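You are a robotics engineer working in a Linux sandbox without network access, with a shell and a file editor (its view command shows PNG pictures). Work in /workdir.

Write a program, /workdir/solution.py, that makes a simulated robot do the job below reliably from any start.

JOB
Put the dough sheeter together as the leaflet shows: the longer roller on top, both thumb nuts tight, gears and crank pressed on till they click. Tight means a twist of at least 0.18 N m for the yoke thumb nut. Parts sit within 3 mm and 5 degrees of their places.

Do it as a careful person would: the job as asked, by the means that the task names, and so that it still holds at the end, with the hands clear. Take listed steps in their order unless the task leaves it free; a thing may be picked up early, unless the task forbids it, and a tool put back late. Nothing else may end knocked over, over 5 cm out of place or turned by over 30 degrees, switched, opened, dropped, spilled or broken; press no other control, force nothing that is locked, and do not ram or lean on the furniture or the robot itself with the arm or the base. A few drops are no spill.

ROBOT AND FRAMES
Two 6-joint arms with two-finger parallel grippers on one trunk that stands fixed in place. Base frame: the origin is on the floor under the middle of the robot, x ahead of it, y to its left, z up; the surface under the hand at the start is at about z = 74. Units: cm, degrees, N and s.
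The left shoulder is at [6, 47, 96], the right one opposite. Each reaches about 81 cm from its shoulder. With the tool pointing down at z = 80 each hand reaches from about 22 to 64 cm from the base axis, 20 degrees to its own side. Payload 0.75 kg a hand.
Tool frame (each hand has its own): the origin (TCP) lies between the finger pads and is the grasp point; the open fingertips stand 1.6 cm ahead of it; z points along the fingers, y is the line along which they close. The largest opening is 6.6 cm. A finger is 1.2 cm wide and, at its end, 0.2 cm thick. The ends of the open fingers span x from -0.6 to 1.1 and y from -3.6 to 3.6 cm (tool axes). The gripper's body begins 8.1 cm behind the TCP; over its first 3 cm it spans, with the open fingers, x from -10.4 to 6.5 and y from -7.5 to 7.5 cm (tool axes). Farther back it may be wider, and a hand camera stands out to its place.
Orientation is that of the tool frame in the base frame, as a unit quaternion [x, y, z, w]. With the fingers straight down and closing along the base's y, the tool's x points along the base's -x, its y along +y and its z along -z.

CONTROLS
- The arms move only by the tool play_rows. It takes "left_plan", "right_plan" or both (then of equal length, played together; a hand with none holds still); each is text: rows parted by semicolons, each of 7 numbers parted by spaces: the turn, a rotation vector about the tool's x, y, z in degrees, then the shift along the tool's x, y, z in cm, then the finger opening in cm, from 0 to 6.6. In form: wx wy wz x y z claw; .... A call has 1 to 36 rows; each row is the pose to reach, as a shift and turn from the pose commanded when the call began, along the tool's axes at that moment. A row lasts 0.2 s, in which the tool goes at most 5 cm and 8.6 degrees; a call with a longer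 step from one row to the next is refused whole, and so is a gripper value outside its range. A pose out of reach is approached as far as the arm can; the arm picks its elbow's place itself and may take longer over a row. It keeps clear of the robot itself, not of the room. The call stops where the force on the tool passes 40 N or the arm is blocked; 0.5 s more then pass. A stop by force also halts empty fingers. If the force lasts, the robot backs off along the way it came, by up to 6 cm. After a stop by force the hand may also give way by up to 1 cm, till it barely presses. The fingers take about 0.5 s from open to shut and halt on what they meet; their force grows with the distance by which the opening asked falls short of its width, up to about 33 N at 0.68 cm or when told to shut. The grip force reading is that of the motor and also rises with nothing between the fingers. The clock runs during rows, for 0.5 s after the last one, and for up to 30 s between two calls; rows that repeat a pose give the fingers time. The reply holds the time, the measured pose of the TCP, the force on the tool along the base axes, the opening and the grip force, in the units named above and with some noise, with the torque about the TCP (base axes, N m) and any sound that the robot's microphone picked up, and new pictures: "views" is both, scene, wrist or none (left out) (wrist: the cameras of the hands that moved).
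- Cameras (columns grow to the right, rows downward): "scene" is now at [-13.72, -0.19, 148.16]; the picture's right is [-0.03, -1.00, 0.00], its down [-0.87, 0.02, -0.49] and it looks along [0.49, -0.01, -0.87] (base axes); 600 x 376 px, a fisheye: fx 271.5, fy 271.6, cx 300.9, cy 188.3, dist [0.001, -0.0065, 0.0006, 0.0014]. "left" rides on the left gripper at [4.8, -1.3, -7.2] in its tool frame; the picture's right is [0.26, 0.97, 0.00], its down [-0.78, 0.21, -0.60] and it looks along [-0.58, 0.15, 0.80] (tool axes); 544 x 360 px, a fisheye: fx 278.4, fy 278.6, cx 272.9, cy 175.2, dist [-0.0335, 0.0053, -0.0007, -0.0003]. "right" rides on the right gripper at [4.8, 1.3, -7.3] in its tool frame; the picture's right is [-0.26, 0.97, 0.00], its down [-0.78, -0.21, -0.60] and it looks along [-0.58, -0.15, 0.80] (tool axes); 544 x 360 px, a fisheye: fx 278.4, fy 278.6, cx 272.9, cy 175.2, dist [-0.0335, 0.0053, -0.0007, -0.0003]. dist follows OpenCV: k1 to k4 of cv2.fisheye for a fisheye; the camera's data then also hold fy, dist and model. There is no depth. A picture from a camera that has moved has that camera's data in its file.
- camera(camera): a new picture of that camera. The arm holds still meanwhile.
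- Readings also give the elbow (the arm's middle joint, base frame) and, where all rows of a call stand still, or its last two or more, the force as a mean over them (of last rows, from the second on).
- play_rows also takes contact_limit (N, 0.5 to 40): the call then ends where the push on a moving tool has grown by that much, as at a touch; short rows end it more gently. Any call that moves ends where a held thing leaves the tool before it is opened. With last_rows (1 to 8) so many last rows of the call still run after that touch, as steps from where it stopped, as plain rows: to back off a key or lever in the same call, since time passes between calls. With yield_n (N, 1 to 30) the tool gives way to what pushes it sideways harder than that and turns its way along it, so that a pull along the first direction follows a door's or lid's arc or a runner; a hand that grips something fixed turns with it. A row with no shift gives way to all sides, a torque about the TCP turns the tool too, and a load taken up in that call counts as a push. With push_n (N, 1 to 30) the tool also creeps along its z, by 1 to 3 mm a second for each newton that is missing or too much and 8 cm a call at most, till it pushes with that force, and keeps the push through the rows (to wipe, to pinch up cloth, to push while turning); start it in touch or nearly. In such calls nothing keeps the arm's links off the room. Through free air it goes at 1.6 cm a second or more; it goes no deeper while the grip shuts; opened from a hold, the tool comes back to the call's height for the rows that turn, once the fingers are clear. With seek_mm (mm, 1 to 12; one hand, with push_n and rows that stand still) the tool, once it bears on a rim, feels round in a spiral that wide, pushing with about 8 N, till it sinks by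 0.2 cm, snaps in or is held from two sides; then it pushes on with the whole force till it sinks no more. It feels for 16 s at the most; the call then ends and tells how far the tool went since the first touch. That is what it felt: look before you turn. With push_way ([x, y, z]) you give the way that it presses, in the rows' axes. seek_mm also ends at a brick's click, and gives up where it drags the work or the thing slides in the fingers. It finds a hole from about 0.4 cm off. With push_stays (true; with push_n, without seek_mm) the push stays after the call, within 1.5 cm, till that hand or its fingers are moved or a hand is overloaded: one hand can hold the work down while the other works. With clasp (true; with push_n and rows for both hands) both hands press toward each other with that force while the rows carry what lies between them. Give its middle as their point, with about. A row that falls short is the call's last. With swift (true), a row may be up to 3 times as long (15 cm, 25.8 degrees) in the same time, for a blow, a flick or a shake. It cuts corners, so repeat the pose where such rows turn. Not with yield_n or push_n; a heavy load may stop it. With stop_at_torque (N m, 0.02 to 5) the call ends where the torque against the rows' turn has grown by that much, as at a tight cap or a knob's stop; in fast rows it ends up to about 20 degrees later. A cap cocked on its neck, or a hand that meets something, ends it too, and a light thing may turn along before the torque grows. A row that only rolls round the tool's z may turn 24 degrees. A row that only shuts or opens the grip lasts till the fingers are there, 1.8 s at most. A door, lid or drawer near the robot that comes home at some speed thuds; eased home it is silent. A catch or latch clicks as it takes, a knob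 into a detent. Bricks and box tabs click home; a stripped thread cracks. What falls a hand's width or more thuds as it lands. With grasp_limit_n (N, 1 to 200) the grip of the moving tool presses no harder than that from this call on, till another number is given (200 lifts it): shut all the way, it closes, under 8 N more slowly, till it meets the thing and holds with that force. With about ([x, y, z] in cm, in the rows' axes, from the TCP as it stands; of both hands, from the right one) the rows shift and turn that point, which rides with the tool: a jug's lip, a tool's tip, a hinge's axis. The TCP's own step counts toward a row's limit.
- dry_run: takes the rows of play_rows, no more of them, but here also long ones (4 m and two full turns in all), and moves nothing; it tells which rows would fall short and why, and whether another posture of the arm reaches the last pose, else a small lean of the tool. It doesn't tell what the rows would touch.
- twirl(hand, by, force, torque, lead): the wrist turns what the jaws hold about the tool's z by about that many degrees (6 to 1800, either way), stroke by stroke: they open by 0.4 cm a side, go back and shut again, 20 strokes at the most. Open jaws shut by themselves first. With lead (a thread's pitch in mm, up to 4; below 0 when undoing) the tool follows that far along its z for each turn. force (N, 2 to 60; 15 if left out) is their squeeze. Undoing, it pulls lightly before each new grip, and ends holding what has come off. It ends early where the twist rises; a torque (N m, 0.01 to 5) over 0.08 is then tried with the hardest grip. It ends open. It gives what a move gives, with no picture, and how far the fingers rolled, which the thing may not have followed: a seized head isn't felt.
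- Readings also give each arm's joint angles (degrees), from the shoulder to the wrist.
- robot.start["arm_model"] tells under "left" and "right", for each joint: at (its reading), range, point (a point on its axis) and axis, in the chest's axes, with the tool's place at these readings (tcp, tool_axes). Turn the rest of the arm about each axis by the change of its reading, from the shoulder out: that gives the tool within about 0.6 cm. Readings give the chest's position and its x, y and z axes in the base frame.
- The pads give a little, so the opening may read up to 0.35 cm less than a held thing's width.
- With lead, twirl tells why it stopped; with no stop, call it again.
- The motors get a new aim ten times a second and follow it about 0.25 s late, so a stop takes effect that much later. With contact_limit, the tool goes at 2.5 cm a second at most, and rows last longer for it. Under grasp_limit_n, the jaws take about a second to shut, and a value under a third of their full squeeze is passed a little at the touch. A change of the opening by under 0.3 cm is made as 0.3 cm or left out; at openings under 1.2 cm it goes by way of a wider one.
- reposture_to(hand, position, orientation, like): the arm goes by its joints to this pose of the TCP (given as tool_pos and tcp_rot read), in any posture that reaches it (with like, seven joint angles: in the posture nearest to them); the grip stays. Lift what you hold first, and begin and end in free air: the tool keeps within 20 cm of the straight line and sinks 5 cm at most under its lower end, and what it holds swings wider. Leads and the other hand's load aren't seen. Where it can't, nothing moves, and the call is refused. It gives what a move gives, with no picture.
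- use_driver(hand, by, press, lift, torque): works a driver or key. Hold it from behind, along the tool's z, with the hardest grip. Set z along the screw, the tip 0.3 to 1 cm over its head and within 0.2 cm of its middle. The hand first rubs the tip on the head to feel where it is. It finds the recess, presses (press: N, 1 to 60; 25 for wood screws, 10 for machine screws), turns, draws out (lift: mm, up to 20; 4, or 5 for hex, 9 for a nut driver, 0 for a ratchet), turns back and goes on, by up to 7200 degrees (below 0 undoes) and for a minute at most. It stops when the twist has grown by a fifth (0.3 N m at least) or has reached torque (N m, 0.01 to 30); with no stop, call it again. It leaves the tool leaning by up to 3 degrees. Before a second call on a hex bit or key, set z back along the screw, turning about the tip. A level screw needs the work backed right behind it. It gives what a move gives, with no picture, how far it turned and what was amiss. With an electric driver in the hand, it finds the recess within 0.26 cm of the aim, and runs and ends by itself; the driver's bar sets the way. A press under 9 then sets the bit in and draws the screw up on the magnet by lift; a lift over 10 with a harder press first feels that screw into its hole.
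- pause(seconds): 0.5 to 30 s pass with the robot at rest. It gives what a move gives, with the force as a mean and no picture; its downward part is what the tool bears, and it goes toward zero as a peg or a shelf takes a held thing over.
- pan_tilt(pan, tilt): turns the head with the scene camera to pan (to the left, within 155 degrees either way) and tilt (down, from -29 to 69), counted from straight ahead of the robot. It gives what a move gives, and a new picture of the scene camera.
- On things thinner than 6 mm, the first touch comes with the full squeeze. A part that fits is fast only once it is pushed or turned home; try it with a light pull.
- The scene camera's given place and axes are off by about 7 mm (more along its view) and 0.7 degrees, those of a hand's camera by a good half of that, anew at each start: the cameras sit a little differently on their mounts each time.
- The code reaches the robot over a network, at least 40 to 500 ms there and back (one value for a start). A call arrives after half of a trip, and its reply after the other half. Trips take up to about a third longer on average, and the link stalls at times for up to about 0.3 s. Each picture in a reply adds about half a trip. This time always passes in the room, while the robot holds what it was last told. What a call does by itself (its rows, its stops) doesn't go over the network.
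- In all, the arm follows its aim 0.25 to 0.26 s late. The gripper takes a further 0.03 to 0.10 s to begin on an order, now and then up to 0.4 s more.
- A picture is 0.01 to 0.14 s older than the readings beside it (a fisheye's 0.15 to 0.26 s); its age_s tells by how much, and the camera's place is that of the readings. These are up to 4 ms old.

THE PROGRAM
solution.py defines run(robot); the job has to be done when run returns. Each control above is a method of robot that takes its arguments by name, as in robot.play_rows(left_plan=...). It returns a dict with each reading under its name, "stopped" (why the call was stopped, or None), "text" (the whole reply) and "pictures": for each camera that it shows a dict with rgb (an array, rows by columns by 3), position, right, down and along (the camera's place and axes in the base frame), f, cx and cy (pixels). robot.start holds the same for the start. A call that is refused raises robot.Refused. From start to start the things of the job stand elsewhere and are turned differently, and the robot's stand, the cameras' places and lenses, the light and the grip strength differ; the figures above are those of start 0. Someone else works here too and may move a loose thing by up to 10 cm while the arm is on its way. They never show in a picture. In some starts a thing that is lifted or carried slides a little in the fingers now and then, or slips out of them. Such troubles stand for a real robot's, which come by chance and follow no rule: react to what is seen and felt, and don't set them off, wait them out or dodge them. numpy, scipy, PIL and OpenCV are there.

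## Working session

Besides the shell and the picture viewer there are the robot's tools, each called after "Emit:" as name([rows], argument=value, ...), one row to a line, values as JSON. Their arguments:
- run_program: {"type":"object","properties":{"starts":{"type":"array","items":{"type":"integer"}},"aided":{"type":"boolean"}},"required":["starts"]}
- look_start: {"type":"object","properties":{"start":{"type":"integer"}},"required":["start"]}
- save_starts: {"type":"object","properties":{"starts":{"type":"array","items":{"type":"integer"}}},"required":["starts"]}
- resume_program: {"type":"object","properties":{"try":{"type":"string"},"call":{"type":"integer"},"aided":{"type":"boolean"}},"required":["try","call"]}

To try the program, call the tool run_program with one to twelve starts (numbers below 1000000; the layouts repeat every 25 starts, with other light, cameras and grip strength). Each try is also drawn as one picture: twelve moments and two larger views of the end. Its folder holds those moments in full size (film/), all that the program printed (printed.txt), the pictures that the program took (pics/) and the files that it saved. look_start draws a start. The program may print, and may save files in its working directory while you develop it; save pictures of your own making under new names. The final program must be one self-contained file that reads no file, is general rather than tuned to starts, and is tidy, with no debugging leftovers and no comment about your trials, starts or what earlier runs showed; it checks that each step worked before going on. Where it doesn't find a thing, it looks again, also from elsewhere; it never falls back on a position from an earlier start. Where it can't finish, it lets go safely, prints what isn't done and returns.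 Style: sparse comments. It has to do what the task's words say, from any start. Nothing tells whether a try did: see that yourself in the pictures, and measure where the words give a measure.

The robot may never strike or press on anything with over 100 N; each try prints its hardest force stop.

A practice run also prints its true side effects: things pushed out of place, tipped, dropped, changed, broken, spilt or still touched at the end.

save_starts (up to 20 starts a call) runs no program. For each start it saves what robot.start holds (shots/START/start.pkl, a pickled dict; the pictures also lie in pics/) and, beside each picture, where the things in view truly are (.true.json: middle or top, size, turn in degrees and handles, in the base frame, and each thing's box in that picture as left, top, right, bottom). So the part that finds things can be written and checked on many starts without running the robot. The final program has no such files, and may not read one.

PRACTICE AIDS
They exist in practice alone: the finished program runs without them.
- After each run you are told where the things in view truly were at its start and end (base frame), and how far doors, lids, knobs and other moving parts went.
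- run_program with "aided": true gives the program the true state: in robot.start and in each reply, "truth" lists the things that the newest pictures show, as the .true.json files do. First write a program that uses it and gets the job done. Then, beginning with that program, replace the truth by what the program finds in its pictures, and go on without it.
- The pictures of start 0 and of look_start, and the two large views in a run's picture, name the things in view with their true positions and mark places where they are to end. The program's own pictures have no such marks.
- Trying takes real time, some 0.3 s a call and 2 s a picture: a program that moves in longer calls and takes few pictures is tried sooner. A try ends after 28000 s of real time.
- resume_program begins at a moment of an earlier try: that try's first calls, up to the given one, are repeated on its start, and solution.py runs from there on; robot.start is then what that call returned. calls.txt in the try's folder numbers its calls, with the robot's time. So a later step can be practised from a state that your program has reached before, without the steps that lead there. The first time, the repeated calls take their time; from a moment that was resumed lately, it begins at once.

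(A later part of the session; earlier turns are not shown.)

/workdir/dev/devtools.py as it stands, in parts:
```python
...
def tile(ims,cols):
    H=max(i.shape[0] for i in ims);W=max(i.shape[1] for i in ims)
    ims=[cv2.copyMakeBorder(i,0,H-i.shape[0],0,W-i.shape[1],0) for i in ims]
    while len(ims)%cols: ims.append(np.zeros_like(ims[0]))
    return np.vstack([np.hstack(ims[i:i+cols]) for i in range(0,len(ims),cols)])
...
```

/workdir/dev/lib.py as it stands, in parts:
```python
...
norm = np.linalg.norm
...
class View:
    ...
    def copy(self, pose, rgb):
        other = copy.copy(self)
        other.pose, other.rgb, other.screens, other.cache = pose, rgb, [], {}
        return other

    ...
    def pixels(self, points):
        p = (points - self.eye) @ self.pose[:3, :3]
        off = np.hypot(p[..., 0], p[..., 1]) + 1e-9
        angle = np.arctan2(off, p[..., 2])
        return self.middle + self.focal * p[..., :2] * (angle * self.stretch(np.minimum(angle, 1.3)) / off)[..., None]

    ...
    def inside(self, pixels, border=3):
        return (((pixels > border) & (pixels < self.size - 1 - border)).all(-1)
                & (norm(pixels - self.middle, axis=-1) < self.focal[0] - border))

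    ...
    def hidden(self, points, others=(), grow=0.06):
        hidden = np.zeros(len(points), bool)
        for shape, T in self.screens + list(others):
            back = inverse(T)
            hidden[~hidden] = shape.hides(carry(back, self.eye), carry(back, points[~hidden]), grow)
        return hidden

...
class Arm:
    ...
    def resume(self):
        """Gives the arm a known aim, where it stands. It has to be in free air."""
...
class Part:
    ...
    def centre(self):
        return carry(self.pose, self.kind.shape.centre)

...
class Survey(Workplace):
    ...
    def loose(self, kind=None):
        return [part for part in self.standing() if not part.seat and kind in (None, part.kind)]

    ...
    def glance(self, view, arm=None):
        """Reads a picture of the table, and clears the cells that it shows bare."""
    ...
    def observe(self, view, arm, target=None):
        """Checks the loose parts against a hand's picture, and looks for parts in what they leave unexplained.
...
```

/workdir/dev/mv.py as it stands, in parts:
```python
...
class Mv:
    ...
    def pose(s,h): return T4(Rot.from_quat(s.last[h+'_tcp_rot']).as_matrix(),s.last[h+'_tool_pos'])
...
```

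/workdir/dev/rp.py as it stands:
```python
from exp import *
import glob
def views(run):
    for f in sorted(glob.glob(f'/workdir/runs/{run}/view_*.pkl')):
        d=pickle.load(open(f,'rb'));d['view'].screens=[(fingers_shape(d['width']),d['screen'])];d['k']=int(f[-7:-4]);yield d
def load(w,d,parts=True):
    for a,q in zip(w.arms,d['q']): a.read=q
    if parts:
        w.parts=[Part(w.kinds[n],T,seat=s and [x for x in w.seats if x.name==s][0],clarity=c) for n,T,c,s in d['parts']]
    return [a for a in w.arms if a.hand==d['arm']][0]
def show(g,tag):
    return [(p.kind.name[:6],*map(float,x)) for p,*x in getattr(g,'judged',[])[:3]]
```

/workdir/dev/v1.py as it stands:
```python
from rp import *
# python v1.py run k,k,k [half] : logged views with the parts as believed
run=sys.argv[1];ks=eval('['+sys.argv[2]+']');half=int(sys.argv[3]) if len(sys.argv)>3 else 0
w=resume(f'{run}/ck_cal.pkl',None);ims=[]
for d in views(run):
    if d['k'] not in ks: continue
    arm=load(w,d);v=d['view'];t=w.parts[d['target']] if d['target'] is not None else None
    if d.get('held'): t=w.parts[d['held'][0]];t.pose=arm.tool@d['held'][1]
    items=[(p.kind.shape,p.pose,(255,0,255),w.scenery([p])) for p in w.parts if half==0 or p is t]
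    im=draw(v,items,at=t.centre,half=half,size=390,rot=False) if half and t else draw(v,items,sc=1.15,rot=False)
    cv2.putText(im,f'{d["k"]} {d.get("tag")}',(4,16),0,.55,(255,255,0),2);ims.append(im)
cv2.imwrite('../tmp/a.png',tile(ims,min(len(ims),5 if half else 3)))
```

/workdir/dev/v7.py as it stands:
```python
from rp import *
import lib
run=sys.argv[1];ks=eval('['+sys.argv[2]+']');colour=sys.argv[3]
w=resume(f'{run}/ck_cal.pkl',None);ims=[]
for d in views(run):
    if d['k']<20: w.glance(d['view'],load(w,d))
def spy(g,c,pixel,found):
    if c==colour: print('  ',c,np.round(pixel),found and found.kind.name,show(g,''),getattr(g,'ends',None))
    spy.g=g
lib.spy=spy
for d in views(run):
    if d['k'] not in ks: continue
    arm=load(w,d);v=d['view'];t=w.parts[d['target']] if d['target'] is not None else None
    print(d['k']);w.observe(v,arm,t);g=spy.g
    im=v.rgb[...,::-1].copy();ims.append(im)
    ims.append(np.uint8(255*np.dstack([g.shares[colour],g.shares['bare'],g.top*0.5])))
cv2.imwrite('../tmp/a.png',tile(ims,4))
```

```bash
cd /workdir; sed -n 1,145p src/80_handle.py; sed -n 1,165p src/60_kinds.py
```

```text
# ---------------------------------------------------------------- taking, laying down, putting in

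class Handling(Survey):
    def widest(self, part, stance):
        """The widest opening, up to a generous one, with which the hand gets to the part."""
        obstacles, way, width = self.obstacles(but=[part]), glide(stance.clear, stance.tool, 1.0), float(stance.grip.widths)
        spares = [s for s in (2.4, 1.8, 1.2) if width + s <= OPEN]
        return width + next((s for s in spares if obstacles.hand_gap(hand_body(round(width + s, 1)), way, 0.3).min() > 0.12), SPARE)

    def hover(self, part, stance):
        """Looks at a part from where its taking begins. Returns part and stance as they now are, if they still serve."""
        arm = stance.arm
        self.go(arm, arm.chain.joints(stance.clear), self.widest(part, stance))
        found = self.observe(arm.look(), arm, part)
        say('  hover', found and untwist(inverse(shift(part.centre)) @ found.pose @ inverse(part.pose) @ shift(part.centre)), found and found.clarity, len(self.parts))  # dbg
        if found is None or norm(found.centre - part.centre) > 0.8:
            return None
        poses = found.pose @ found.kind.turns
        pose = poses[norm(poses - stance.pose, axis=(1, 2)).argmin()]
        fresh = Planner(self, found).stance(arm, Site(pose[None], np.zeros(1)), stance.grip)
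        if fresh.pose is None or norm((fresh.clear - stance.clear)[:3, 3]) > 2:
            return None
        return found, fresh

    def take(self, part, stance):
        arm, opening = stance.arm, self.widest(part, stance)
        if abs(opening - arm.opening) > 0.1:
            arm.grip(opening)
        arm.way_out = stance.clear
        self.mishaps.append(stance.tool)
        arm.slide(stance.tool, pace=1.2, contact_limit=20)
        arm.settle(stance.tool, [0.15, 0.15, 0.1, 2, 2, 2], tries=3)
        say('  at part', err(arm, stance.tool), 'open', arm.opening)  # dbg
        if norm(carry(arm.tool, TIP) - carry(stance.tool, TIP)) > 0.5:
            raise Setback(f'the fingers did not get round the {part.kind.name}')
        if stance.grip.costs >= MAKESHIFT:
            arm.grip(0, force=6)
        arm.grip(0)
        say('  width', arm.width, 'of', stance.grip.widths, 'z', arm.tool[:3, 2], arm.reading('wrist_force'))  # dbg
        if arm.width < 0.15 or abs(arm.width + 0.1 - stance.grip.widths) > (0.45 if stance.grip.costs < MAKESHIFT else 1.3):
            arm.grip(opening)
            raise Setback(f'the {part.kind.name} is not gripped as meant')
        self.mishaps.pop()
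        part.seat, part.clicked = None, False
        centring = shift(-carry(inverse(arm.tool) @ stance.tool, TIP)[1] * Y)
        part.grasp, self.held[arm], arm.load = centring @ inverse(arm.tool) @ part.pose, part, part.kind.weight
        if stance.grip.widths - arm.width > 0.55:
            part.grasp = part.kind.squeezed(part.grasp, arm.width)
        if shoulder_torque(arm.chain.joints(np.array([stance.tool, stance.clear])), arm.load).max() > LIFT_LIMIT:
            self.heave(arm)
        else:
            arm.back_out(pace=1.5)
        self.check_hold(arm, arm.look())

    def heave(self, arm):
        """Lifts a load that lies too far out for the shoulder: the elbow raises it and the wrist draws it in."""
        obstacles, body = self.obstacles(), self.body(arm)
        bent = arm.q - min(11, arm.q[2] - 21) * np.eye(6)[2]
        raised = arm.chain.joints(shift((arm.chain.links(bent)[3] - arm.chain.links(arm.q)[3])[:3, 3]) @ arm.tool)
        q = raised + self.rng.uniform([0, 0, -4, -30, 0, -30], [0, 0, 25, 30, 75, 30], (600, 6))
        q = q[slack(q) > 2]
        costs = np.maximum(shoulder_torque(q, arm.load), LIFT_LIMIT - 0.4) + 0.002 * norm(q - raised, axis=1)
        path = next((way for way in (joint_line(raised, end) for end in q[costs.argsort()])
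                     if obstacles.gap(arm.chain, body, way[::-1], 1.3).min() > 1.2), [raised])
        say('  heave', arm.q, raised, path[-1], shoulder_torque(np.array([arm.q, path[-1]]), arm.load))  # dbg
        arm.follow(np.vstack([joint_line(arm.q, raised), path]), pace=1.5, rest=2)
        arm.way_out = None

    def check_hold(self, arm, view):
        """Whether the held part still sits in the fingers as it did; its grasp is brought up to date."""
        part, tips = self.held[arm], arm.tool @ shift(TIP)
        shape, expected, others = part.kind.shape, arm.tool @ part.grasp, self.scenery()
        log_view(self, view, arm, None, 'hold')  # dbg
        if arm.width < 0.15:
            raise Setback(f'the {part.kind.name} is not in the fingers')
        firm = fit_edges([view], shape, expected, [0.05, 0.03, 0.02, 0.3, 0.3, 0.6], tips, others, (4, 3, 2))
        moves = tips @ twist(lattice(np.arange(-0.8, 0.81, 0.1), [0], np.arange(-0.3, 1.01, 0.1), [0], np.arange(-42, 43, 6), [0])) @ inverse(tips)
        fits = []
        for guess in tips @ spin(Y, np.array([0, 60, -60, 120, -120, 180])) @ inverse(tips) @ expected:
            fits += [fit_edges([view], shape, T, [0.15, 0.04, 0.15, 1, 5, 1], tips, others, (4, 3, 2))
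                     for T in [guess] + rank_moves(view, shape, guess, moves, others)]
            loose = max(fits, key=lambda fit: fit.quality)
            if max(firm.quality, loose.quality) > 0.45:
                break
        slid = loose.quality > 1.2 * firm.quality
        for _ in range(3 * slid):
            loose = max(loose, fit_edges([view], shape, loose.pose, [0.3, 0.04, 0.3, 2, 5, 2], tips, others, (7, 4, 3, 2)),
                        key=lambda fit: fit.quality)
        say('  hold', 'SLID' if slid else '', untwist(inverse(tips) @ firm.pose @ inverse(expected) @ tips), 'q', firm.quality, '| loose', untwist(inverse(tips) @ loose.pose @ inverse(expected) @ tips), loose.quality)  # dbg
        part.pose, part.steady = (loose.pose, loose.quality > 0.52) if slid else (firm.pose, firm.quality > 0.35)
        part.grasp = inverse(arm.tool) @ part.pose
        dbg('hold', view, [(shape, part.pose)], carry(tips, np.zeros(3)), 120)  # dbg
        return part.steady and not slid

    def let_go(self, arm, opening):
        part = self.held.pop(arm)
        part.pose, arm.load = arm.tool @ part.grasp, 0.0
        arm.grip(opening)

    def lay(self, stance):
        arm = stance.arm
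        part = self.held[arm]
        self.move(arm, arm.chain.joints(stance.clear))
        arm.way_out = stance.clear
        arm.slide(shift(0.4 * Z) @ stance.tool, pace=1.2)
        arm.slide(shift(-0.15 * Z) @ stance.tool, pace=0.3)
        say('  laid', stance.pose[:3, 3], err(arm, stance.tool), arm.reading('wrist_force'))  # dbg
        self.let_go(arm, self.widest(part, stance) + 0.1)
        part.pose = shift((TABLE - part.kind.lowest(stance.pose)) * Z) @ stance.pose
        arm.back_out()
        self.observe(arm.look(), arm, part)

    def lay_aside(self):
        for arm, part in list(self.held.items()):
            self.lay(Planner(self, part).aside(arm))

    def give_up(self, arm):
        """Opens the hand. A part that was entering its seat is looked for there first, any other on the table."""
        part = self.held[arm]
        self.let_go(arm, arm.width + 0.6)
        if part.seat:
            part.pose = part.home
        else:
            self.forget(part)

    def recover(self):
        """After a setback: backs out into free air. A hand that stays caught lets go."""
        for arm in self.arms:
            for attempt in range(4):
                if arm in self.held and (arm.width < 0.15 or attempt == 2):
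                    self.give_up(arm)
                if arm.way_out is None:
                    break
                try:
                    arm.back_out()
                except Setback:
                    arm.resume()
            arm.way_out = None
        for part in self.held.values():
            part.seat = None

    def frame_near(self, view, seat):
        """The frame's pose as this picture has it, which makes up for what the calibration leaves."""


# ---------------------------------------------------------------- the parts

SPARE = 0.7
THREAD, PITCH = 0.6, 0.1
MAKESHIFT = 14
TILTS = np.arange(-60, 61, 7.5)
LEANING = (TILTS / 30) ** 2


def grip_poses(point, closing, toward, tilts, slant=0.5):
    """Tool poses with the fingertips at a point, tilted about the line that they close along."""
    upright = rigid(np.column_stack([np.cross(closing, toward), closing, toward]), point)
    back = shift(-slant * np.abs(np.sin(np.radians(tilts)))[:, None] * toward)
    return back @ upright @ spin(Y, tilts) @ shift(-TIP)


def turns_about(axis, step):
    return spin(axis, np.arange(0, 360, step))


def products(a, b):
    return (a[:, None] @ b[None]).reshape(-1, 4, 4)


def flips(height):
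    return np.array([EYE, shift(height * Z) @ spin(X, 180)])


@dataclass
class Grips:
    """Tool poses in a part's axes, with the part's width between the fingers and a cost for each."""
    tools: np.ndarray
    widths: np.ndarray
    costs: np.ndarray

    def __post_init__(self):
        self.widths, self.costs = (np.broadcast_to(a, self.tools.shape[:-2]) for a in (self.widths, self.costs))

    def __getitem__(self, i):
        return Grips(self.tools[i], self.widths[i], self.costs[i])

    def __add__(self, other):
        return Grips(*map(np.concatenate, zip(vars(self).values(), vars(other).values())))

    def __len__(self):
        return len(self.tools)

    def gaps(self, obstacles, pose, spare, enough):
        gaps = np.zeros(len(self))
        for width in np.unique(self.widths):
            same = self.widths == width
            gaps[same] = obstacles.hand_gap(hand_body(round(width + spare, 1)), pose @ self.tools[same], enough)
        return gaps


NO_GRIPS = Grips(np.zeros((0, 4, 4)), 0, 0)


class Kind:
    """What parts of one kind have in common.

    turns are the moves that leave a part the same to the fingers, rests the ways it can lie on the table.
    """

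    def __init__(self, name, colour, shape, bulk, turns, rests, grips=(), weight=0.03, painted=None):
        self.name, self.colour, self.shape, self.bulk, self.turns, self.weight = name, colour, shape, bulk, turns, weight
        self.painted = painted or shape.solids
        self.solid = Obstacles(bulk)
        self.outline = shape.points[::max(1, len(shape.points) // 400)]
        self.rests = [shift(-np.r_[carry(T, shape.centre)[:2], self.lowest(T)]) @ T for T in rests]
        grips = sum(grips, NO_GRIPS)
        self.grips = grips[grips.gaps(self.solid, EYE, 0.5, 0.1) > 0.05]

    def lowest(self, pose):
        return carry(pose, np.vstack(self.shape.solids))[:, 2].min()

    def alike(self, a, b):
        d = untwist(inverse(a) @ b @ self.turns)
        return ((norm(d[:, :3], axis=1) < 1) & (norm(d[:, 3:], axis=1) < 21)).any()

    def upright(self, pose):
        return (pose @ self.turns)[:, 2, :3].dot(self.rests[0][2, :3]).max() > 0.95

    def holds_firmly(self, tool):
        """Whether a tool pose is much like one of the grips that serve at the seat."""
        proper = products(self.turns, self.grips.tools[self.grips.costs < MAKESHIFT])
        return ((norm(carry(proper, TIP) - carry(tool, TIP), axis=1) < 0.8) & (np.abs(proper[:, :3, 1] @ tool[:3, 1]) > 0.95)).any()

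    def extents(self, grasps, splay=0.0):
        """How far a part so held reaches toward each of the two pads."""
        x, y, z = np.moveaxis(carry(grasps, self.outline) - TIP, -1, 0)
        pinched = (z < 0.1) & (np.abs(x) < 0.7 - 0.35 * z)
        return np.column_stack([np.where(pinched, side * y + splay * z, -9).max(1) for side in (1, -1)])

    def squeezed(self, grasp, width):
        """What becomes of a slanted grasp when the pads turn the part till they are so far apart."""
        turns = lattice([0], [0], [0], np.arange(-39, 40, 3), [0], np.arange(-39, 40, 3))
        grasps = shift(TIP) @ twist(turns) @ shift(-TIP) @ grasp
        extents = self.extents(grasps)
        k = (np.abs(extents.sum(1) - width - 0.1) + norm(turns, axis=1) / 200).argmin()
        return shift(np.diff(extents[k]) / 2 * Y) @ grasps[k]

    def makeshift_grips(self, tools):
        """Those of any tool poses that would hold the part, centred on it, and dearer the less square they are."""
        line = np.arange(-3.2, 3.21, 0.08)
        points = carry(tools, TIP - 0.2 * Z + line[:, None] * Y)
        inside = self.solid.nearest(points) < 0
        ends = np.c_[inside.argmax(1), len(line) - 1 - inside[:, ::-1].argmax(1)]
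        touches = np.take_along_axis(points, ends[..., None], 1)
        normals = unit(np.stack([self.solid.nearest(touches + 0.2 * a) - self.solid.nearest(touches - 0.2 * a)
                                 for a in np.eye(3)], -1))
        slant = angle_between(normals * [[-1], [1]], tools[:, None, :3, 1]).max(1)
        tools = tools @ shift(line[ends].mean(1)[:, None] * Y)
        widths = 2 * self.extents(inverse(tools), 0.1).max(1)
        lever = norm(touches.mean(1) - self.shape.centre, axis=1) * self.weight / 0.03
        grips = Grips(tools, np.ceil(4 * widths) / 4, MAKESHIFT + slant / 2.5 + lever)
        return grips[inside.any(1) & (slant < 35) & (lever < 15) & (widths > 0.3) & (widths < OPEN - SPARE - 0.25)]


HALF_TURNS = turns_about(Z, 180)


def bearing_kind(name, colour, height, top, bottom, level):
    grips = [Grips(grip_poses(level * Z, X, -Z, TILTS), 2.3, LEANING)]
    grips += [Grips(grip_poses(height / 2 * Z, closing, -Z, np.arange(45, 316, 15), 0) @ shift(height / 5 * Z), width, 5)
              for closing, width in ((X, 2.3), (Y, 3.6))]
    bulk = [crate((-1.15, 1.15), (-1.2, 1.2), (0, height))] + [crate((s * 0.87, s * 1.15), (-1.8, 1.8), (0, height)) for s in SIDES]
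    same = top == bottom
    return Kind(name, colour, bearing_shape(height, top, bottom), bulk,
                products(HALF_TURNS, flips(height)) if same else HALF_TURNS,
                [EYE, spin(Y, 90), spin(X, 90)] + [spin(X, 180)] * (not same), grips)


def roller_kind(name, end):
    grips = [Grips(grip_poses([-deep, 0, along], s * Y, -X, TILTS[2:-2], 0), 3.6, LEANING[2:-2] + along ** 2 + 6 * (0.6 - deep))
             for s in SIDES for along in (-1.5, 0, 1.5) for deep in (0.3, 0.6)]
    bulk = [rod(1.8, -BARREL * Z, BARREL * Z), rod(0.6, -JOURNAL * Z, end * Z)]
    return Kind(name, 'steel', roller_shape(end), bulk, turns_about(Z, 7.5), [spin(X, 90)], grips, weight=0.3)


def yoke_kind():
    grips = [Grips(grip_poses([0, y, 0.22], X, -Z, TILTS), 1.8, LEANING + abs(y)) for y in (0, -1.5, 1.5)]
    grips += [Grips(grip_poses(0.5 * (Z - X), s * Z, -X, TILTS[::2]), 1.0, 4) for s in SIDES]
    return Kind('yoke', 'green', yoke_shape(), [crate((-0.9, 0.9), (-4, 4), (0, 1))], products(HALF_TURNS, flips(1)),
                [EYE, spin(Y, 90)], grips)


def nut_kind():
    """It looks alike both ways up, but takes the thread only from below."""
    from_above = grip_poses(0.25 * Z, X, -Z, TILTS, 0.4)
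    grips = [Grips(flip @ from_above, 2.5, LEANING) for flip in flips(1.2)]
    grips += [Grips(grip_poses(0.6 * Z - 0.4 * X, Z, -X, TILTS[8:9]), 1.2, MAKESHIFT)]
    return Kind('thumb nut', 'brass', nut_shape(), [rod(1.26, (0, 0, 0), 1.2 * Z)], turns_about(Z, 15), [EYE, spin(X, 90)], grips)


def gear_kind(name, colour):
    grips = [Grips(grip_poses(1.2 * Z, X, -Z, TILTS), 2.06, LEANING / 2),
             Grips(grip_poses(1.7 * Z, X, -Z, np.array([-100, -90, -75, 75, 90, 100]), 0) @ shift(0.4 * Z), 2.06, 4),
             Grips(grip_poses(0.45 * Z, X, -Z, np.arange(-180, 180, 15), 0) @ shift(0.25 * Z), 4.3, MAKESHIFT)]
    return Kind(name, colour, gear_shape(), [rod(2.17, (0, 0, 0), 0.95 * Z), rod(1.03, 0.95 * Z, 2.2 * Z)],
                turns_about(Z, 12), [EYE, spin(X, 180), spin(X, 132), spin(X, 90)], grips)
```

```bash
cd /workdir/dev; python v7.py 048_start118 76 wood; cp ../tmp/a.png ../tmp/b.png; python v1.py 048_start118 76,78,79; python -c "
import cv2,numpy as np
a=cv2.imread('../tmp/a.png');b=cv2.imread('../tmp/b.png');W=max(a.shape[1],b.shape[1])
p=lambda x:np.pad(x,((0,0),(0,W-x.shape[1]),(0,0)))
cv2.imwrite('../tmp/a.png',np.vstack([p(a),p(b)[:, :]])[:, :1900])"; awk '/checkpoint s4/,/checkpoint s5/' ../runs/048_start122/log.txt | cut -c1-170 | head -40;  awk '/checkpoint s2/,/checkpoint s3/' ../runs/048_start123/log.txt | cut -c1-170 | head -60
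```

```text
76
== checkpoint s4 after call 175
SETBACK right middle bearing no middle bearing was found call 239
SETBACK right middle bearing no middle bearing was found call 287
SETBACK right middle bearing no middle bearing was found call 331
SETBACK right middle bearing no middle bearing was found call 374
SETBACK right middle bearing no middle bearing was found call 422
right middle bearing cost 4.09 left direct [26.84 40.3  75.85] t 1335.5 call 445
  [view 135 table]
  hover [-0.05  0.11  0.    0.05  0.02  0.08] 10.22 16
  at part [-0.04  0.    0.07 -0.13 -0.11  0.44] open 4.7
  width 2.22 of 2.3 z [-0.6  -0.36 -0.71] [ 0.4 -0.1  0.6]
  [view 136 hold]
  hold  [ 0.02  0.02 -0.01  0.12 -0.11 -0.41] q 0.6 | loose [ 0.03  0.01 -0.03  0.23 -0.24 -0.41] 0.6
  [view 137 hold]
  hold  [-0.   -0.01 -0.01  0.09 -0.07 -0.07] q 0.64 | loose [ 0.01 -0.02 -0.04  0.26 -0.15  0.  ] 0.64
  frame [-0.02  0.02  0.02 -0.02 -0.05 -0.07] q 0.73 251.67
  short 0.0 z [ 0.71  0.01 -0.71] left
  lined up [ 0.03  0.01  7.48 -0.27 -0.35 -0.23]
  feel 7.2 left 6.63 [ 0.06 -0.1   6.63 -0.31 -0.2   0.29] [-2.8  5.8  1.2]
  feel 7.2 left 6.63 [ 0.06 -0.1   6.63 -0.31 -0.2   0.29] [-2.8  5.8  1.2]
  feel 7.2 left 6.63 [ 0.06 -0.1   6.63 -0.31 -0.2   0.29] [-2.8  5.8  1.2]
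  feel 7.2 left 6.63 [ 0.06 -0.1   6.63 -0.31 -0.2   0.29] [-2.8  5.8  1.2]
  feel 1.7 left 1.13 [ 0.06 -0.07  1.13 -1.07 -0.25  0.22] [-4.8 10.8  2.5]
  feel 1.7 left 1.13 [ 0.06 -0.07  1.13 -1.07 -0.25  0.22] [-4.8 10.8  2.5]
  feel 1.7 left 1.13 [ 0.06 -0.07  1.13 -1.07 -0.25  0.22] [-4.8 10.8  2.5]
  feel 1.7 left 1.13 [ 0.06 -0.07  1.13 -1.07 -0.25  0.22] [-4.8 10.8  2.5]
  down -0.03 [ 0.07 -0.09 -0.03 -0.2  -0.19 -0.17] [-3.6 10.3  2.5]
  [view 138 seated]
  frame [-0.01  0.01  0.02  0.02 -0.05 -0.07] q 0.73 308.86
  seated 0.57 112.26 0.95 short 0.02
== checkpoint s5 after call 466
== checkpoint s2 after call 112
lower roller cost 16.0 left relay [52.61 14.01 76.58] t 326.6 call 112
  [view 37 table]
  hover [-0.05  0.05  0.   -0.03 -0.02 -0.13] 7.02 16
  at part [ 0.07 -0.01  0.02 -0.04 -0.46 -0.24] open 6.0
  width 3.54 of 3.6 z [ 0.05 -0.26 -0.96] [-6.7  3.8  1.9]
  [view 38 hold]
  hold  [-0.   -0.   -0.02  0.02  0.14 -0.08] q 0.68 | loose [-0.04 -0.01 -0.07  0.1   0.87 -0.19] 0.69
  laid [35.09 -3.41 75.81] [ 0.02 -0.07 -0.03 -0.11  0.07 -0.16] [-0.7  1.5  3.6]
  [view 39 table]
lower roller cost 0.05 right direct [34.67 -4.46 75.8 ] t 368.1 call 126
  [view 40 table]
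  hover [-0.08 -0.08 -0.   -0.08  0.05  0.03] 7.14 16
  at part [ 0.09 -0.04  0.09 -0.13 -0.11 -0.36] open 4.8
  width 3.54 of 3.6 z [ 0.34 -0.17 -0.92] [-3.9 -5.9  1.9]
  [view 41 hold]
  hold  [-0.02  0.04  0.02  0.03 -0.08  0.12] q 0.65 | loose [-0.34  0.02  0.1   0.27  0.67  0.32] 0.65
  [view 42 hold]
  hold  [-0.02 -0.    0.02 -0.02 -0.18 -0.05] q 0.65 | loose [-0.06 -0.01  0.05 -0.06 -0.33 -0.09] 0.66
  frame [-0.1  -0.02  0.   -0.01  0.11  0.01] q 0.72 231.14
  short -0.0 z [ 0.79 -0.01 -0.61] right
  lined up [-0.02  0.34  2.21  2.55  0.1   0.  ]
  feel 2.05 left 1.31 [ 0.03  0.3   1.31  3.3  -0.02 -0.34] [-0.6 -0.6  1.4]
  feel 2.05 left 1.31 [ 0.03  0.3   1.31  3.3  -0.02 -0.34] [-0.6 -0.6  1.4]
  feel 2.05 left 1.31 [ 0.03  0.3   1.31  3.3  -0.02 -0.34] [-0.6 -0.6  1.4]
  feel 2.05 left 1.31 [ 0.03  0.3   1.31  3.3  -0.02 -0.34] [-0.6 -0.6  1.4]
  feel 1.4 left 1.05 [ 0.08 -0.09  1.05  4.19 -0.46 -0.7 ] [-0.2  1.7  3.6]
  feel 1.4 left 1.05 [ 0.08 -0.09  1.05  4.19 -0.46 -0.7 ] [-0.2  1.7  3.6]
  feel 1.4 left 1.05 [ 0.08 -0.09  1.05  4.19 -0.46 -0.7 ] [-0.2  1.7  3.6]
  feel 1.4 left 1.05 [ 0.08 -0.09  1.05  4.19 -0.46 -0.7 ] [-0.2  1.7  3.6]
SETBACK lower roller the lower roller does not go down call 143
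  [view 43 hold]
  hold SLID [-0.   -0.02 -0.02 -0.01 -0.27  1.39] q 0.53 | loose [-0.04 -0.02 -0.17 -0.12 -4.52  1.62] 0.64
  [view 44 hold]
  hold  [-0.   -0.    0.   -0.01  0.01  0.03] q 0.64 | loose [-0.76 -0.02  0.03 -0.16  4.59 -0.17] 0.65
  frame [-0.15  0.04  0.01  0.02 -0.01 -0.02] q 0.74 110.75
  short -0.0 z [ 0.96 -0.09 -0.26] right
  lined up [ 0.16  0.27  2.37  2.87 -0.09 -0.37]
  feel 2.05 left 1.4 [ 0.09  0.24  1.4   2.75  0.26 -0.31] [-2.3 -2.5 -1.2]
  feel 2.05 left 1.4 [ 0.09  0.24  1.4   2.75  0.26 -0.31] [-2.3 -2.5 -1.2]
  feel 2.05 left 1.4 [ 0.09  0.24  1.4   2.75  0.26 -0.31] [-2.3 -2.5 -1.2]
  feel 2.05 left 1.4 [ 0.09  0.24  1.4   2.75  0.26 -0.31] [-2.3 -2.5 -1.2]
  feel 1.4 left 1.18 [ 0.14 -0.14  1.18  4.45 -0.37 -0.28] [-0.8  0.6  0.9]
  feel 1.4 left 0.76 [-0.27 -0.22  0.76  2.68  0.08  0.82] [-0.4  2.5 -2.1]
  feel 1.4 left 0.76 [-0.27 -0.22  0.76  2.68  0.08  0.82] [-0.4  2.5 -2.1]
  feel 1.4 left 0.76 [-0.27 -0.22  0.76  2.68  0.08  0.82] [-0.4  2.5 -2.1]
  down -0.04 [ 0.16  0.02 -0.04  0.32 -0.23 -0.24] [-1.2 -2.5  1.3]
  [view 45 seated]
  frame [-0.12  0.01 -0.02 -0.04  0.03  0.04] q 0.71 122.92
  seated 0.76 56.56 0.85 short 0.03
== checkpoint s3 after call 160
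```

View /workdir/tmp/a.png

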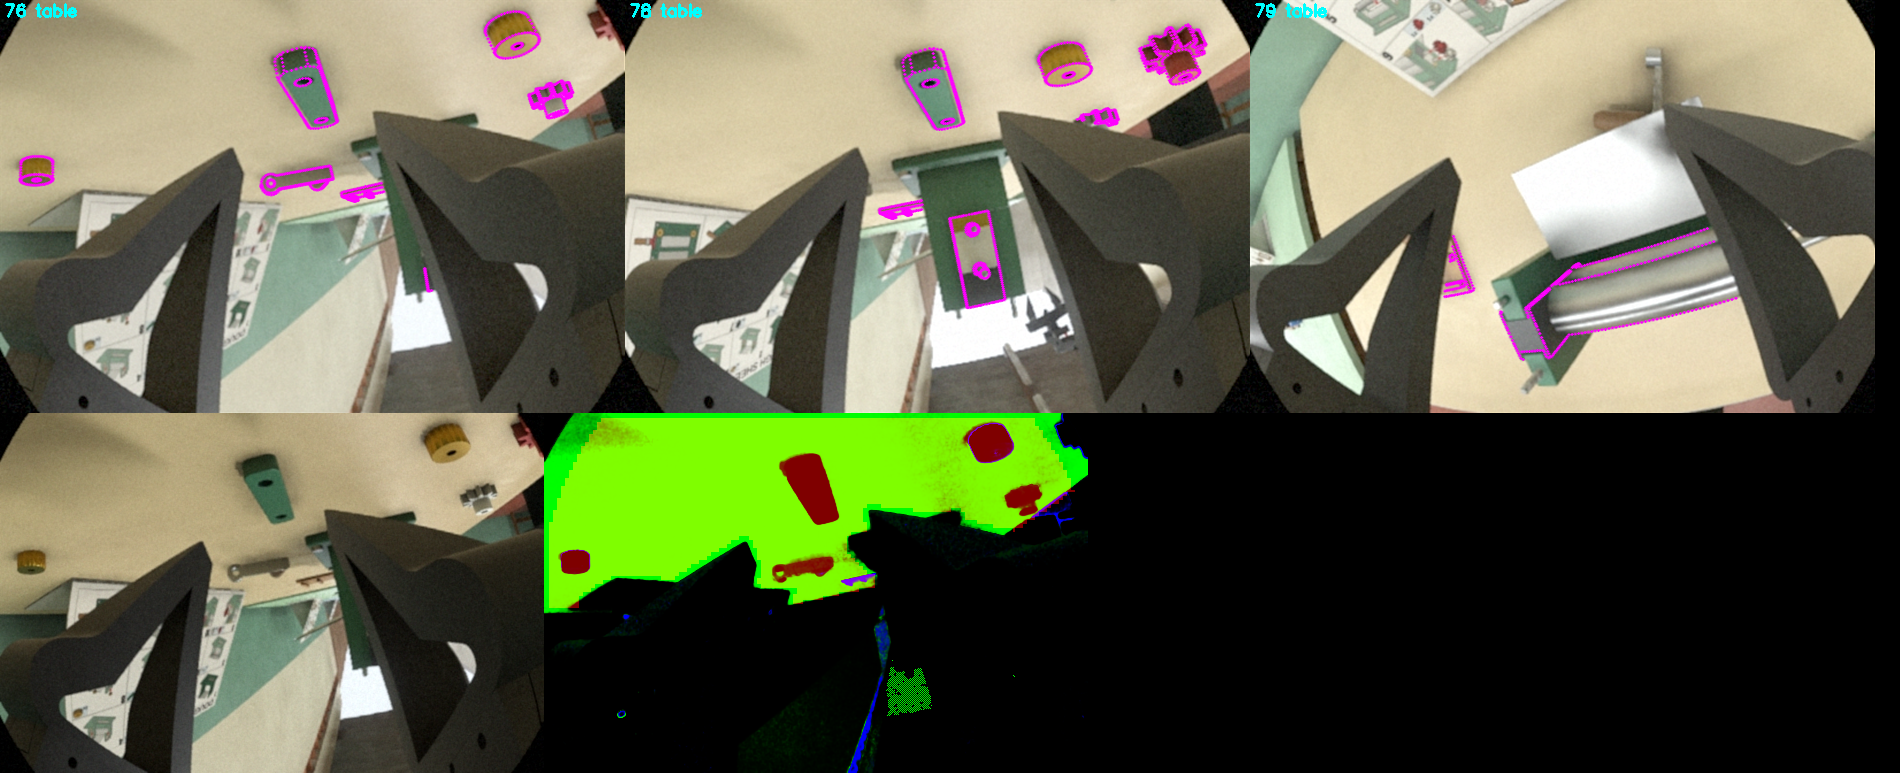

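```bash
cd /workdir/dev; cat > v8.py <<'E'
from rp import *
import lib
# python v8.py run x,y,z colour kmin kmax : views that show a point, with what the recogniser made of them
run=sys.argv[1];P=np.array(eval(sys.argv[2]),float);colour=sys.argv[3];k0,k1=int(sys.argv[4]),int(sys.argv[5])
w=resume(f'{run}/ck_cal.pkl',None);ims=[]
def spy(g,c,pixel,found):
    if c==colour and norm(pixel-g.view.pixels(P))<25: print('  ',c,np.round(pixel),found and found.kind.name,show(g,''))
lib.spy=spy
for d in views(run):
    if not k0<=d['k']<=k1 or d['tag']!='table': continue
    arm=load(w,d);v=d['view'];t=w.parts[d['target']] if d['target'] is not None else None
    px=v.pixels(P)
    if not v.inside(px,10) or norm(P-v.eye)>50 or v.hidden(P[None])[0] or (P-v.eye)@v.pose[:3,2]<3: continue
    g=w.glance(v,arm)
    if g is None: continue
    print(d['k'],arm.hand,round(norm(P-v.eye)),[(p.kind.name,p.centre[:2].round()) for p in w.loose() if p.kind.colour==colour]);w.observe(v,arm,t)
    crop=lambda im:cv2.resize(cv2.getRectSubPix(im,(80,80),tuple(map(float,px))),(190,190))
    im=crop(v.rgb[...,::-1].copy());cv2.putText(im,str(d['k']),(4,16),0,.55,(255,0,0),2)
    ims.append(np.vstack([im,crop(np.uint8(255*np.dstack([g.shares[colour],g.shares['bare'],g.top*0.5])))]))
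    if len(ims)==20: break
cv2.imwrite('../tmp/a.png',tile(ims,10))
E
python v8.py 048_start122 27.2,40.1,75.9 white 0 135 | cut -c1-220
```

```text
16 left 33 [('white gear', array([ 50., -15.])), ('middle bearing', array([24.,  7.]))]
   white [118. 338.] None [('white ', 1.31, 0.4, 0.48, 0.72), ('white ', 1.3, 0.3, 0.41, 0.85), ('white ', 1.27, 0.31, 0.44, 0.74)]
17 left 34 [('white gear', array([ 50., -15.])), ('middle bearing', array([24.,  7.]))]
   white [216. 227.] middle bearing [('middle', 1.7, 0.64, 0.75, 1.0), ('middle', 1.35, 0.4, 0.69, 1.0), ('middle', 1.24, 0.43, 0.6, 0.97)]
22 left 33 [('white gear', array([ 50., -15.])), ('middle bearing', array([24.,  7.])), ('middle bearing', array([27., 40.]))]
24 left 36 [('white gear', array([ 50., -15.])), ('middle bearing', array([24.,  7.])), ('middle bearing', array([27., 40.]))]
26 left 37 [('white gear', array([ 50., -15.])), ('middle bearing', array([24.,  7.])), ('middle bearing', array([27., 40.]))]
38 left 23 [('middle bearing', array([27., 40.])), ('middle bearing', array([24.,  7.])), ('white gear', array([ 50., -14.]))]
   white [498.  88.] None [('white ', 1.32, 0.32, 0.45, 0.83), ('white ', 1.13, 0.25, 0.27, 0.9), ('white ', 1.06, 0.28, 0.26, 0.88)]
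   white [511.  97.] None [('white ', 1.32, 0.32, 0.45, 0.83), ('white ', 1.14, 0.25, 0.28, 0.9), ('white ', 1.07, 0.29, 0.26, 0.89)]
42 left 26 [('middle bearing', array([24.,  7.])), ('white gear', array([ 50., -14.]))]
   white [323. 144.] middle bearing [('middle', 1.67, 0.61, 0.63, 0.98), ('middle', 1.42, 0.47, 0.52, 0.99), ('white ', 1.28, 0.44, 0.64, 0.88)]
43 left 41 [('middle bearing', array([24.,  7.])), ('white gear', array([ 50., -14.])), ('middle bearing', array([27., 40.]))]
50 left 33 [('white gear', array([ 50., -14.]))]
   white [501. 155.] None [('middle', 1.61, 0.63, 0.3, 0.99), ('white ', 1.35, 0.35, 0.47, 0.93), ('middle', 1.2, 0.38, 0.29, 0.95)]
66 left 29 [('white gear', array([ 50., -14.]))]
   white [305. 282.] None [('white ', 1.35, 0.35, 0.51, 0.92), ('white ', 1.3, 0.34, 0.5, 0.93), ('middle', 1.26, 0.61, 0.19, 1.0)]
91 left 42 [('white gear', array([ 50., -14.]))]
   white [212. 337.] None [('middle', 0.94, 0.47, 0.34, 0.86), ('white ', 0.91, 0.29, 0.36, 0.85), ('white ', 0.9, 0.36, 0.36, 0.86)]
134 left 23 [('white gear', array([ 50., -14.]))]
   white [ 57. 116.] middle bearing [('middle', 1.66, 0.6, 0.85, 0.96), ('middle', 1.37, 0.4, 0.79, 0.96), ('middle', 1.33, 0.4, 0.69, 0.96)]
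135 left 17 [('white gear', array([ 50., -14.])), ('middle bearing', array([27., 40.]))]
   white [264. 111.] middle bearing [('middle', 1.75, 0.61, 0.66, 0.91), ('middle', 1.75, 0.61, 0.66, 0.91), ('middle', 1.39, 0.43, 0.58, 0.92)]
```

View /workdir/tmp/a.png

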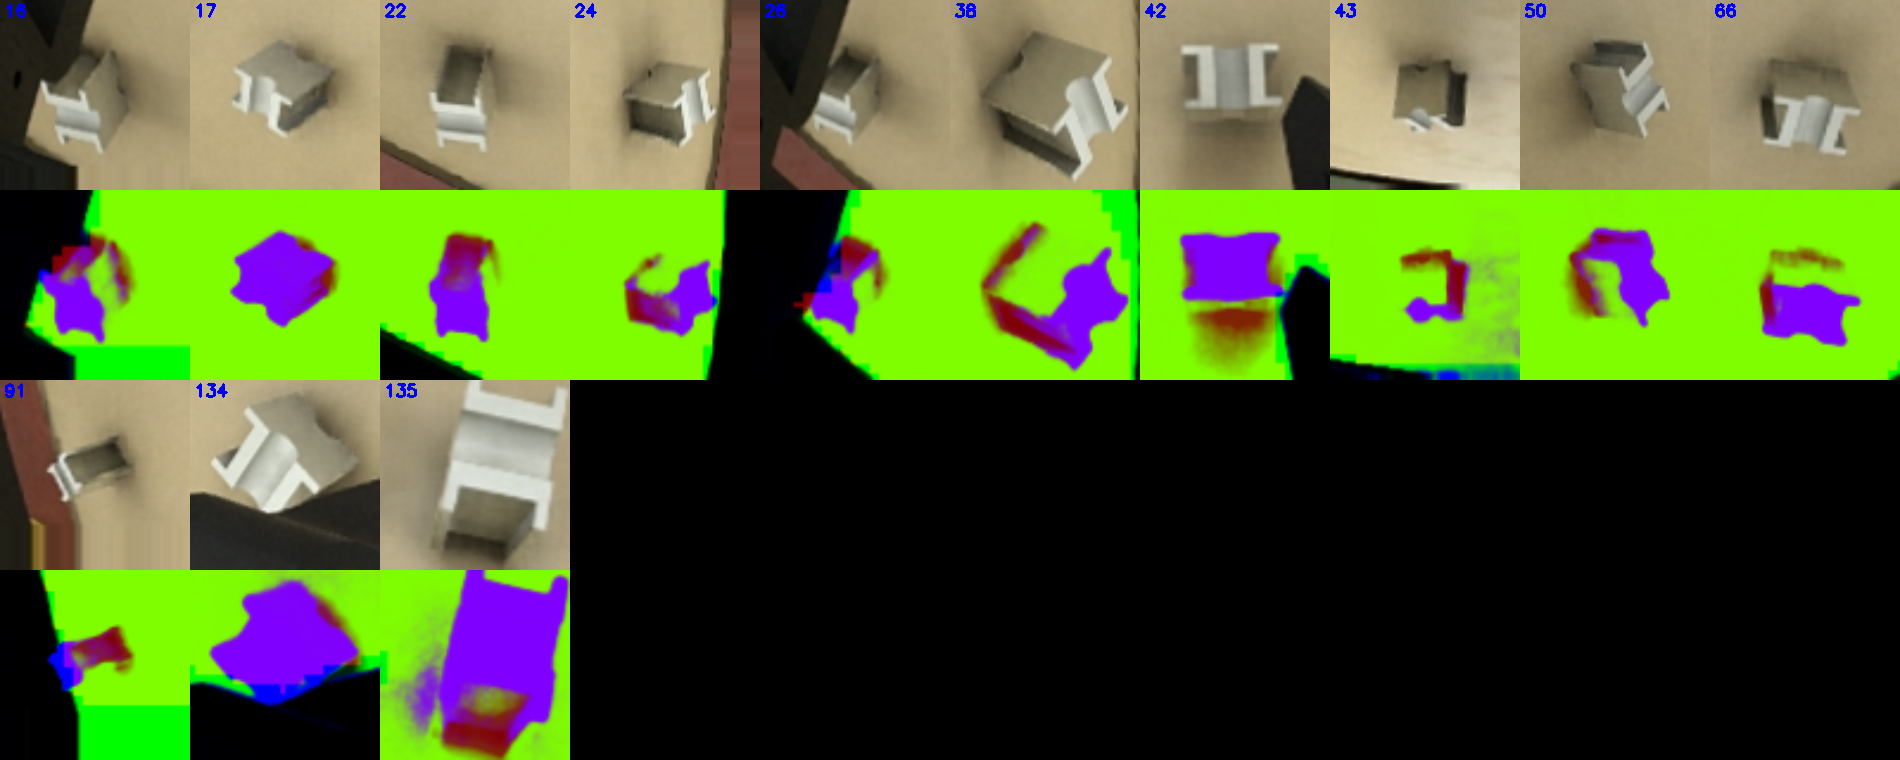

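```bash
cd /workdir; sed -n 145,260p src/80_handle.py; sed -n 186,270p src/60_kinds.py; ls dev | tr '\n' ' '; cat dev/ex6.py
```

```text
        """The frame's pose as this picture has it, which makes up for what the calibration leaves."""
        about = self.frame @ shift(seat.short_by(seat.catches[0].distance)[:3, 3])
        others = [(part.kind.shape, part.pose) for part in self.parts if part.seat or part in self.held.values()]
        fit = fit_edges([view], self.frame_shape, self.frame, [0.1, 0.1, 0.03, 0.15, 0.15, 0.2], about, others, (4, 3, 2))
        say('  frame', untwist(inverse(about) @ fit.pose @ inverse(self.frame) @ about), 'q', fit.quality, fit.support)  # dbg
        return fit.pose if fit.quality > 0.45 else self.frame


class Approach:
    """A held part on its way into a seat. Distances count back from the seat, twists are in the frame's axes."""

    def __init__(self, arm, part, stance, frame, nominal):
        self.arm, self.part, self.seat, self.frame = arm, part, stance.site.seat, frame
        planned, centre = inverse(nominal) @ stance.pose, part.kind.shape.centre
        self.short = (carry(self.seat.pose, centre) - carry(planned, centre)) @ self.seat.way
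        self.home = shift(self.short * self.seat.way) @ planned
        self.origin = self.seat.pose[:3, 3]

    def tool(self, distance, sway=np.zeros(6)):
        return (self.frame @ shift(self.origin - distance * self.seat.way) @ twist(sway) @ shift(-self.origin)
                @ self.home @ inverse(self.part.grasp))

    @property
    def offset(self):
        """How the part stands off its seat, as a twist."""
        return untwist(shift(-self.origin) @ inverse(self.frame) @ self.arm.tool @ self.part.grasp @ inverse(self.home) @ shift(self.origin))

    @property
    def left(self):
        return -self.offset[:3] @ self.seat.way

    def line_up(self, catch):
        along, before = np.abs(self.seat.way), self.tool(catch.distance + 0.4, catch.lean + np.zeros(6))
        self.arm.slide(before, pace=1.2)
        self.arm.settle(before, np.r_[0.08 + 0.17 * along, 1 - 0.2 * along], self.frame[:3, :3],
                        carry(self.part.grasp @ inverse(self.home), self.origin), tries=3)
        say('  lined up', self.offset)  # dbg

    def snags(self, catch):
        say('  feel', catch.distance, 'left', self.left, self.offset, self.arm.reading('wrist_force'))  # dbg
        return self.left > catch.distance - catch.sink

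    def feel_past(self, catch):
        """Presses on. A part that snags is swayed, then drawn back and offered anew a little to one side.

        On a shaft's end it may skid sideways; it then starts farther back, so that the skid takes it over the shaft.
        """
        turn = np.radians(np.arange(0, 361, 30))
        circle, skid = np.c_[np.cos(turn), np.sin(turn), np.sin(2 * turn)] @ catch.sways, np.zeros(6)
        for aside in [np.zeros(6), *0.17 * circle[[6, 0, 3, 9]]]:
            lean = catch.lean + aside - skid
            if aside.any() or self.left > catch.distance + 0.8:
                self.arm.slide(self.tool(catch.distance + 0.3, lean), pace=0.8, rest=int(aside.any()))
            self.arm.slide(self.tool(catch.distance - catch.press, lean), pace=0.35)
            drift = (self.offset - lean)[:3] * (self.seat.way == 0)
            lean[:3] -= np.clip(drift, -0.3, 0.3)
            for radius in (0.1, 0.18, 0.26)[:2 if aside.any() else 3]:
                if norm(drift) < 0.55 and self.snags(catch):
                    self.arm.follow(self.arm.chain.joints(self.tool(catch.distance - catch.press, lean + radius * circle)), pace=0.14)
            if not self.snags(catch):
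                return
            if norm(drift) > 1 and not self.seat.snaps:
                break
            skid[:3] = 0.2 * unit(drift + 1e-9) * (self.seat.snaps and norm(drift) > 0.55)
        raise Setback(f'the {self.seat.name} does not go in')

    def lower(self):
        """Takes the part down to its seat, or to where it is dropped from."""
        goal = self.short if self.short > 0.1 else -0.25
        for more in (0, 0.4):
            self.arm.slide(self.tool(goal - more), pace=0.7)
            if self.left < self.short + 0.35:
                return
        raise Setback(f'the {self.seat.name} does not go down')

    def press_home(self):
        """Pushes straight and ever harder until the part snaps on."""
        arm, way, trim = self.arm, self.frame[:3, :3] @ self.seat.way, np.zeros(3)
        arm.sounds.clear()
        arm.slide(self.tool(0.05), pace=0.5)
        for force in (9, 16, 21, 25, 29, 33, 37):
            if arm.heard('snap', 'click'):
                break
            felt = arm.push(force * way + trim, carry(self.frame, self.origin))
            say('  press', force, felt, self.offset, arm.sounds)  # dbg
            trim += np.clip(0.5 * (force * way - felt), -2, 2)
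        arm.play([arm.slack_aim()])
        self.part.clicked = arm.heard('snap', 'click')
        if not self.part.clicked:
            raise Setback(f'the {self.seat.name} did not click')


def err(arm, goal, pt=TIP): return np.r_[carry(arm.tool, pt) - carry(goal, pt), untwist(arm.tool @ inverse(goal))[3:]]  # dbg
    return {kind.name: kind for kind in kinds}


@dataclass(eq=False)
class Part:
    kind: Kind
    pose: np.ndarray
    grasp: np.ndarray = None
    seat: 'Seat' = None
    home: np.ndarray = None  # its pose once it is down in that seat
    clicked: bool = False
    steady: bool = True  # the pictures show plainly how it sits in the fingers
    certain: bool = True  # a roller is, once two pictures agree on its shaft
    clarity: float = 0

    @property
    def centre(self):
        return carry(self.pose, self.kind.shape.centre)

    def grip(self, width, cost=0):
        return Grips(inverse(self.grasp), width, cost)

    def matches(self, other):
        return other.kind is self.kind and self.kind.alike(self.pose, other.pose)


@dataclass(eq=False)
class Catch:
    """A rim on which a part may snag, so far short of its seat.

    The part passes it leaning by a twist, and feels for the way by swaying; both are in the frame's axes.
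    Pressed so far beyond the rim, it has passed once it has sunk by sink.
    """
    distance: float
    sways: np.ndarray
    lean: np.ndarray = 0
    press: float = 0.65
    sink: float = 0.3


@dataclass(eq=False)
class Seat:
    """Where a part belongs, in the frame's axes.

    It goes in along way, is guided for the last depth cm and is let go at one of the shorts, or on its thread.
    """
    name: str
    kind: Kind
    pose: np.ndarray
    way: np.ndarray
    depth: float
    catches: list
    shorts: tuple = (0,)
    turns: np.ndarray = None
    thread: float = 0

    @property
    def snaps(self):
        return bool(self.way[1])

    def short_by(self, distance):
        return shift(-np.asarray(distance, float)[..., None] * self.way) @ self.pose


def make_seats(kinds):
    """In the leaflet's order."""
    x, y, z, roll, pitch, yaw = np.eye(6)

    def pair(name, place, level, top, last=None, press=0.65, **more):
        return [Seat(f'{word} {name}', kinds[name], shift([place, s * CHEEK, level]) @ spin(Z, 90), -Z, top - level,
                     [Catch(top - level, np.array([x, y, 6 * yaw]), press=press)] + ([last(s)] if last else []), **more)
                for word, s in (('left', 1), ('right', -1))]

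    def barrel_end(side):
        return Catch(1.7, np.array([0.5 * x, y, 6 * roll]), side * (0.25 * y + 1.5 * roll))

    def pin(_side):
        return Catch(1.0, np.array([x, 0.5 * y + np.degrees(0.5 / STUD) * yaw, 0 * x]))

    def roller(name, level):
        """The barrel dips one end between the bearings' flanges, and is then drawn toward that end."""
        return [Seat(name, kinds[name], shift(level * Z) @ spin(X, 90), -Z, POST_TOP + 1.8 - level,
                     [Catch(distance, np.array([0.5 * x, y, 3 * yaw]), aside * y + 3 * roll)
                      for distance, aside in ((2.05, 0.45), (1.4, -0.4))])]

__pycache__ an1.py an2.py an3.py an4.py an5.py an6.py an7.py ba0.py build.py c1.py c2.py crop.py devtools.py ed.py ex1.py ex2.py ex3.py ex4.py ex5.py ex6.py exp.py fg0.py fg1.py fg2.py fg3.py fr0.py fr1.py frs.py full.py gfit.py h1.py h10.py h11.py h12.py h13.py h14.py h15.py h2.py h3.py h4.py h5.py h6.py h7.py h8.py h9.py hh1.py hh2.py kin.py l1.py lib.py lib_old.py lint.py mont.py mv.py n1.py p1.py p2.py p3.py parts0.py pv.py r0.py r1.py r2.py r3.py rep.sh rp.py s1.py s2.py s3.py s4.py shapefit.py show.py st1.py t1.py t2.py v1.py v2.py v3.py v4.py v5.py v6.py v7.py v8.py vis.py from ex5 import *
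F=[f for t in 'ab' for f in pickle.load(open(f'../tmp/fails0{t}.pkl','rb')) if eval(sys.argv[1])]
ims=[];last=None
for run,k,name,c,level,r in F[:int(sys.argv[2])]:
    if run!=last: w=resume(f'{run}/ck_s0.pkl',None);D={d['k']:d for d in views(run) if any(f[0]==run and f[1]==d['k'] for f in F)};last=run
    d=D[k];arm=load(w,d);v=d['view'];u=v.copy(v.pose,bright(v,w,level));u.screens=list(v.screens);g=w.glance(u,arm)
    p=min(w.loose(),key=lambda p:norm(p.centre-c));r=test(g,w,p);half=int(2*p.kind.shape.radius*g.scale(p.centre))
    a=draw(u,[],at=p.centre,half=half,size=180,gamma=1.5);e=g.evidence(p.kind)
    s=u.copy(u.pose,np.uint8(np.dstack([255*g.shares['glare'],127+127*e,127+127*e])));b=draw(s,[],at=p.centre,half=half,size=180,gamma=1)
    cv2.putText(a,f'{len(ims)} {level} {r[0]:d}{r[1]:d}',(3,14),0,.45,(0,0,255));ims.append(np.hstack([a,b]));print(len(ims)-1,run,k,name,level,r,show(g,0)[:2],getattr(g,'ends',''))
cv2.imwrite('../tmp/a.png',tile(ims,4))
```

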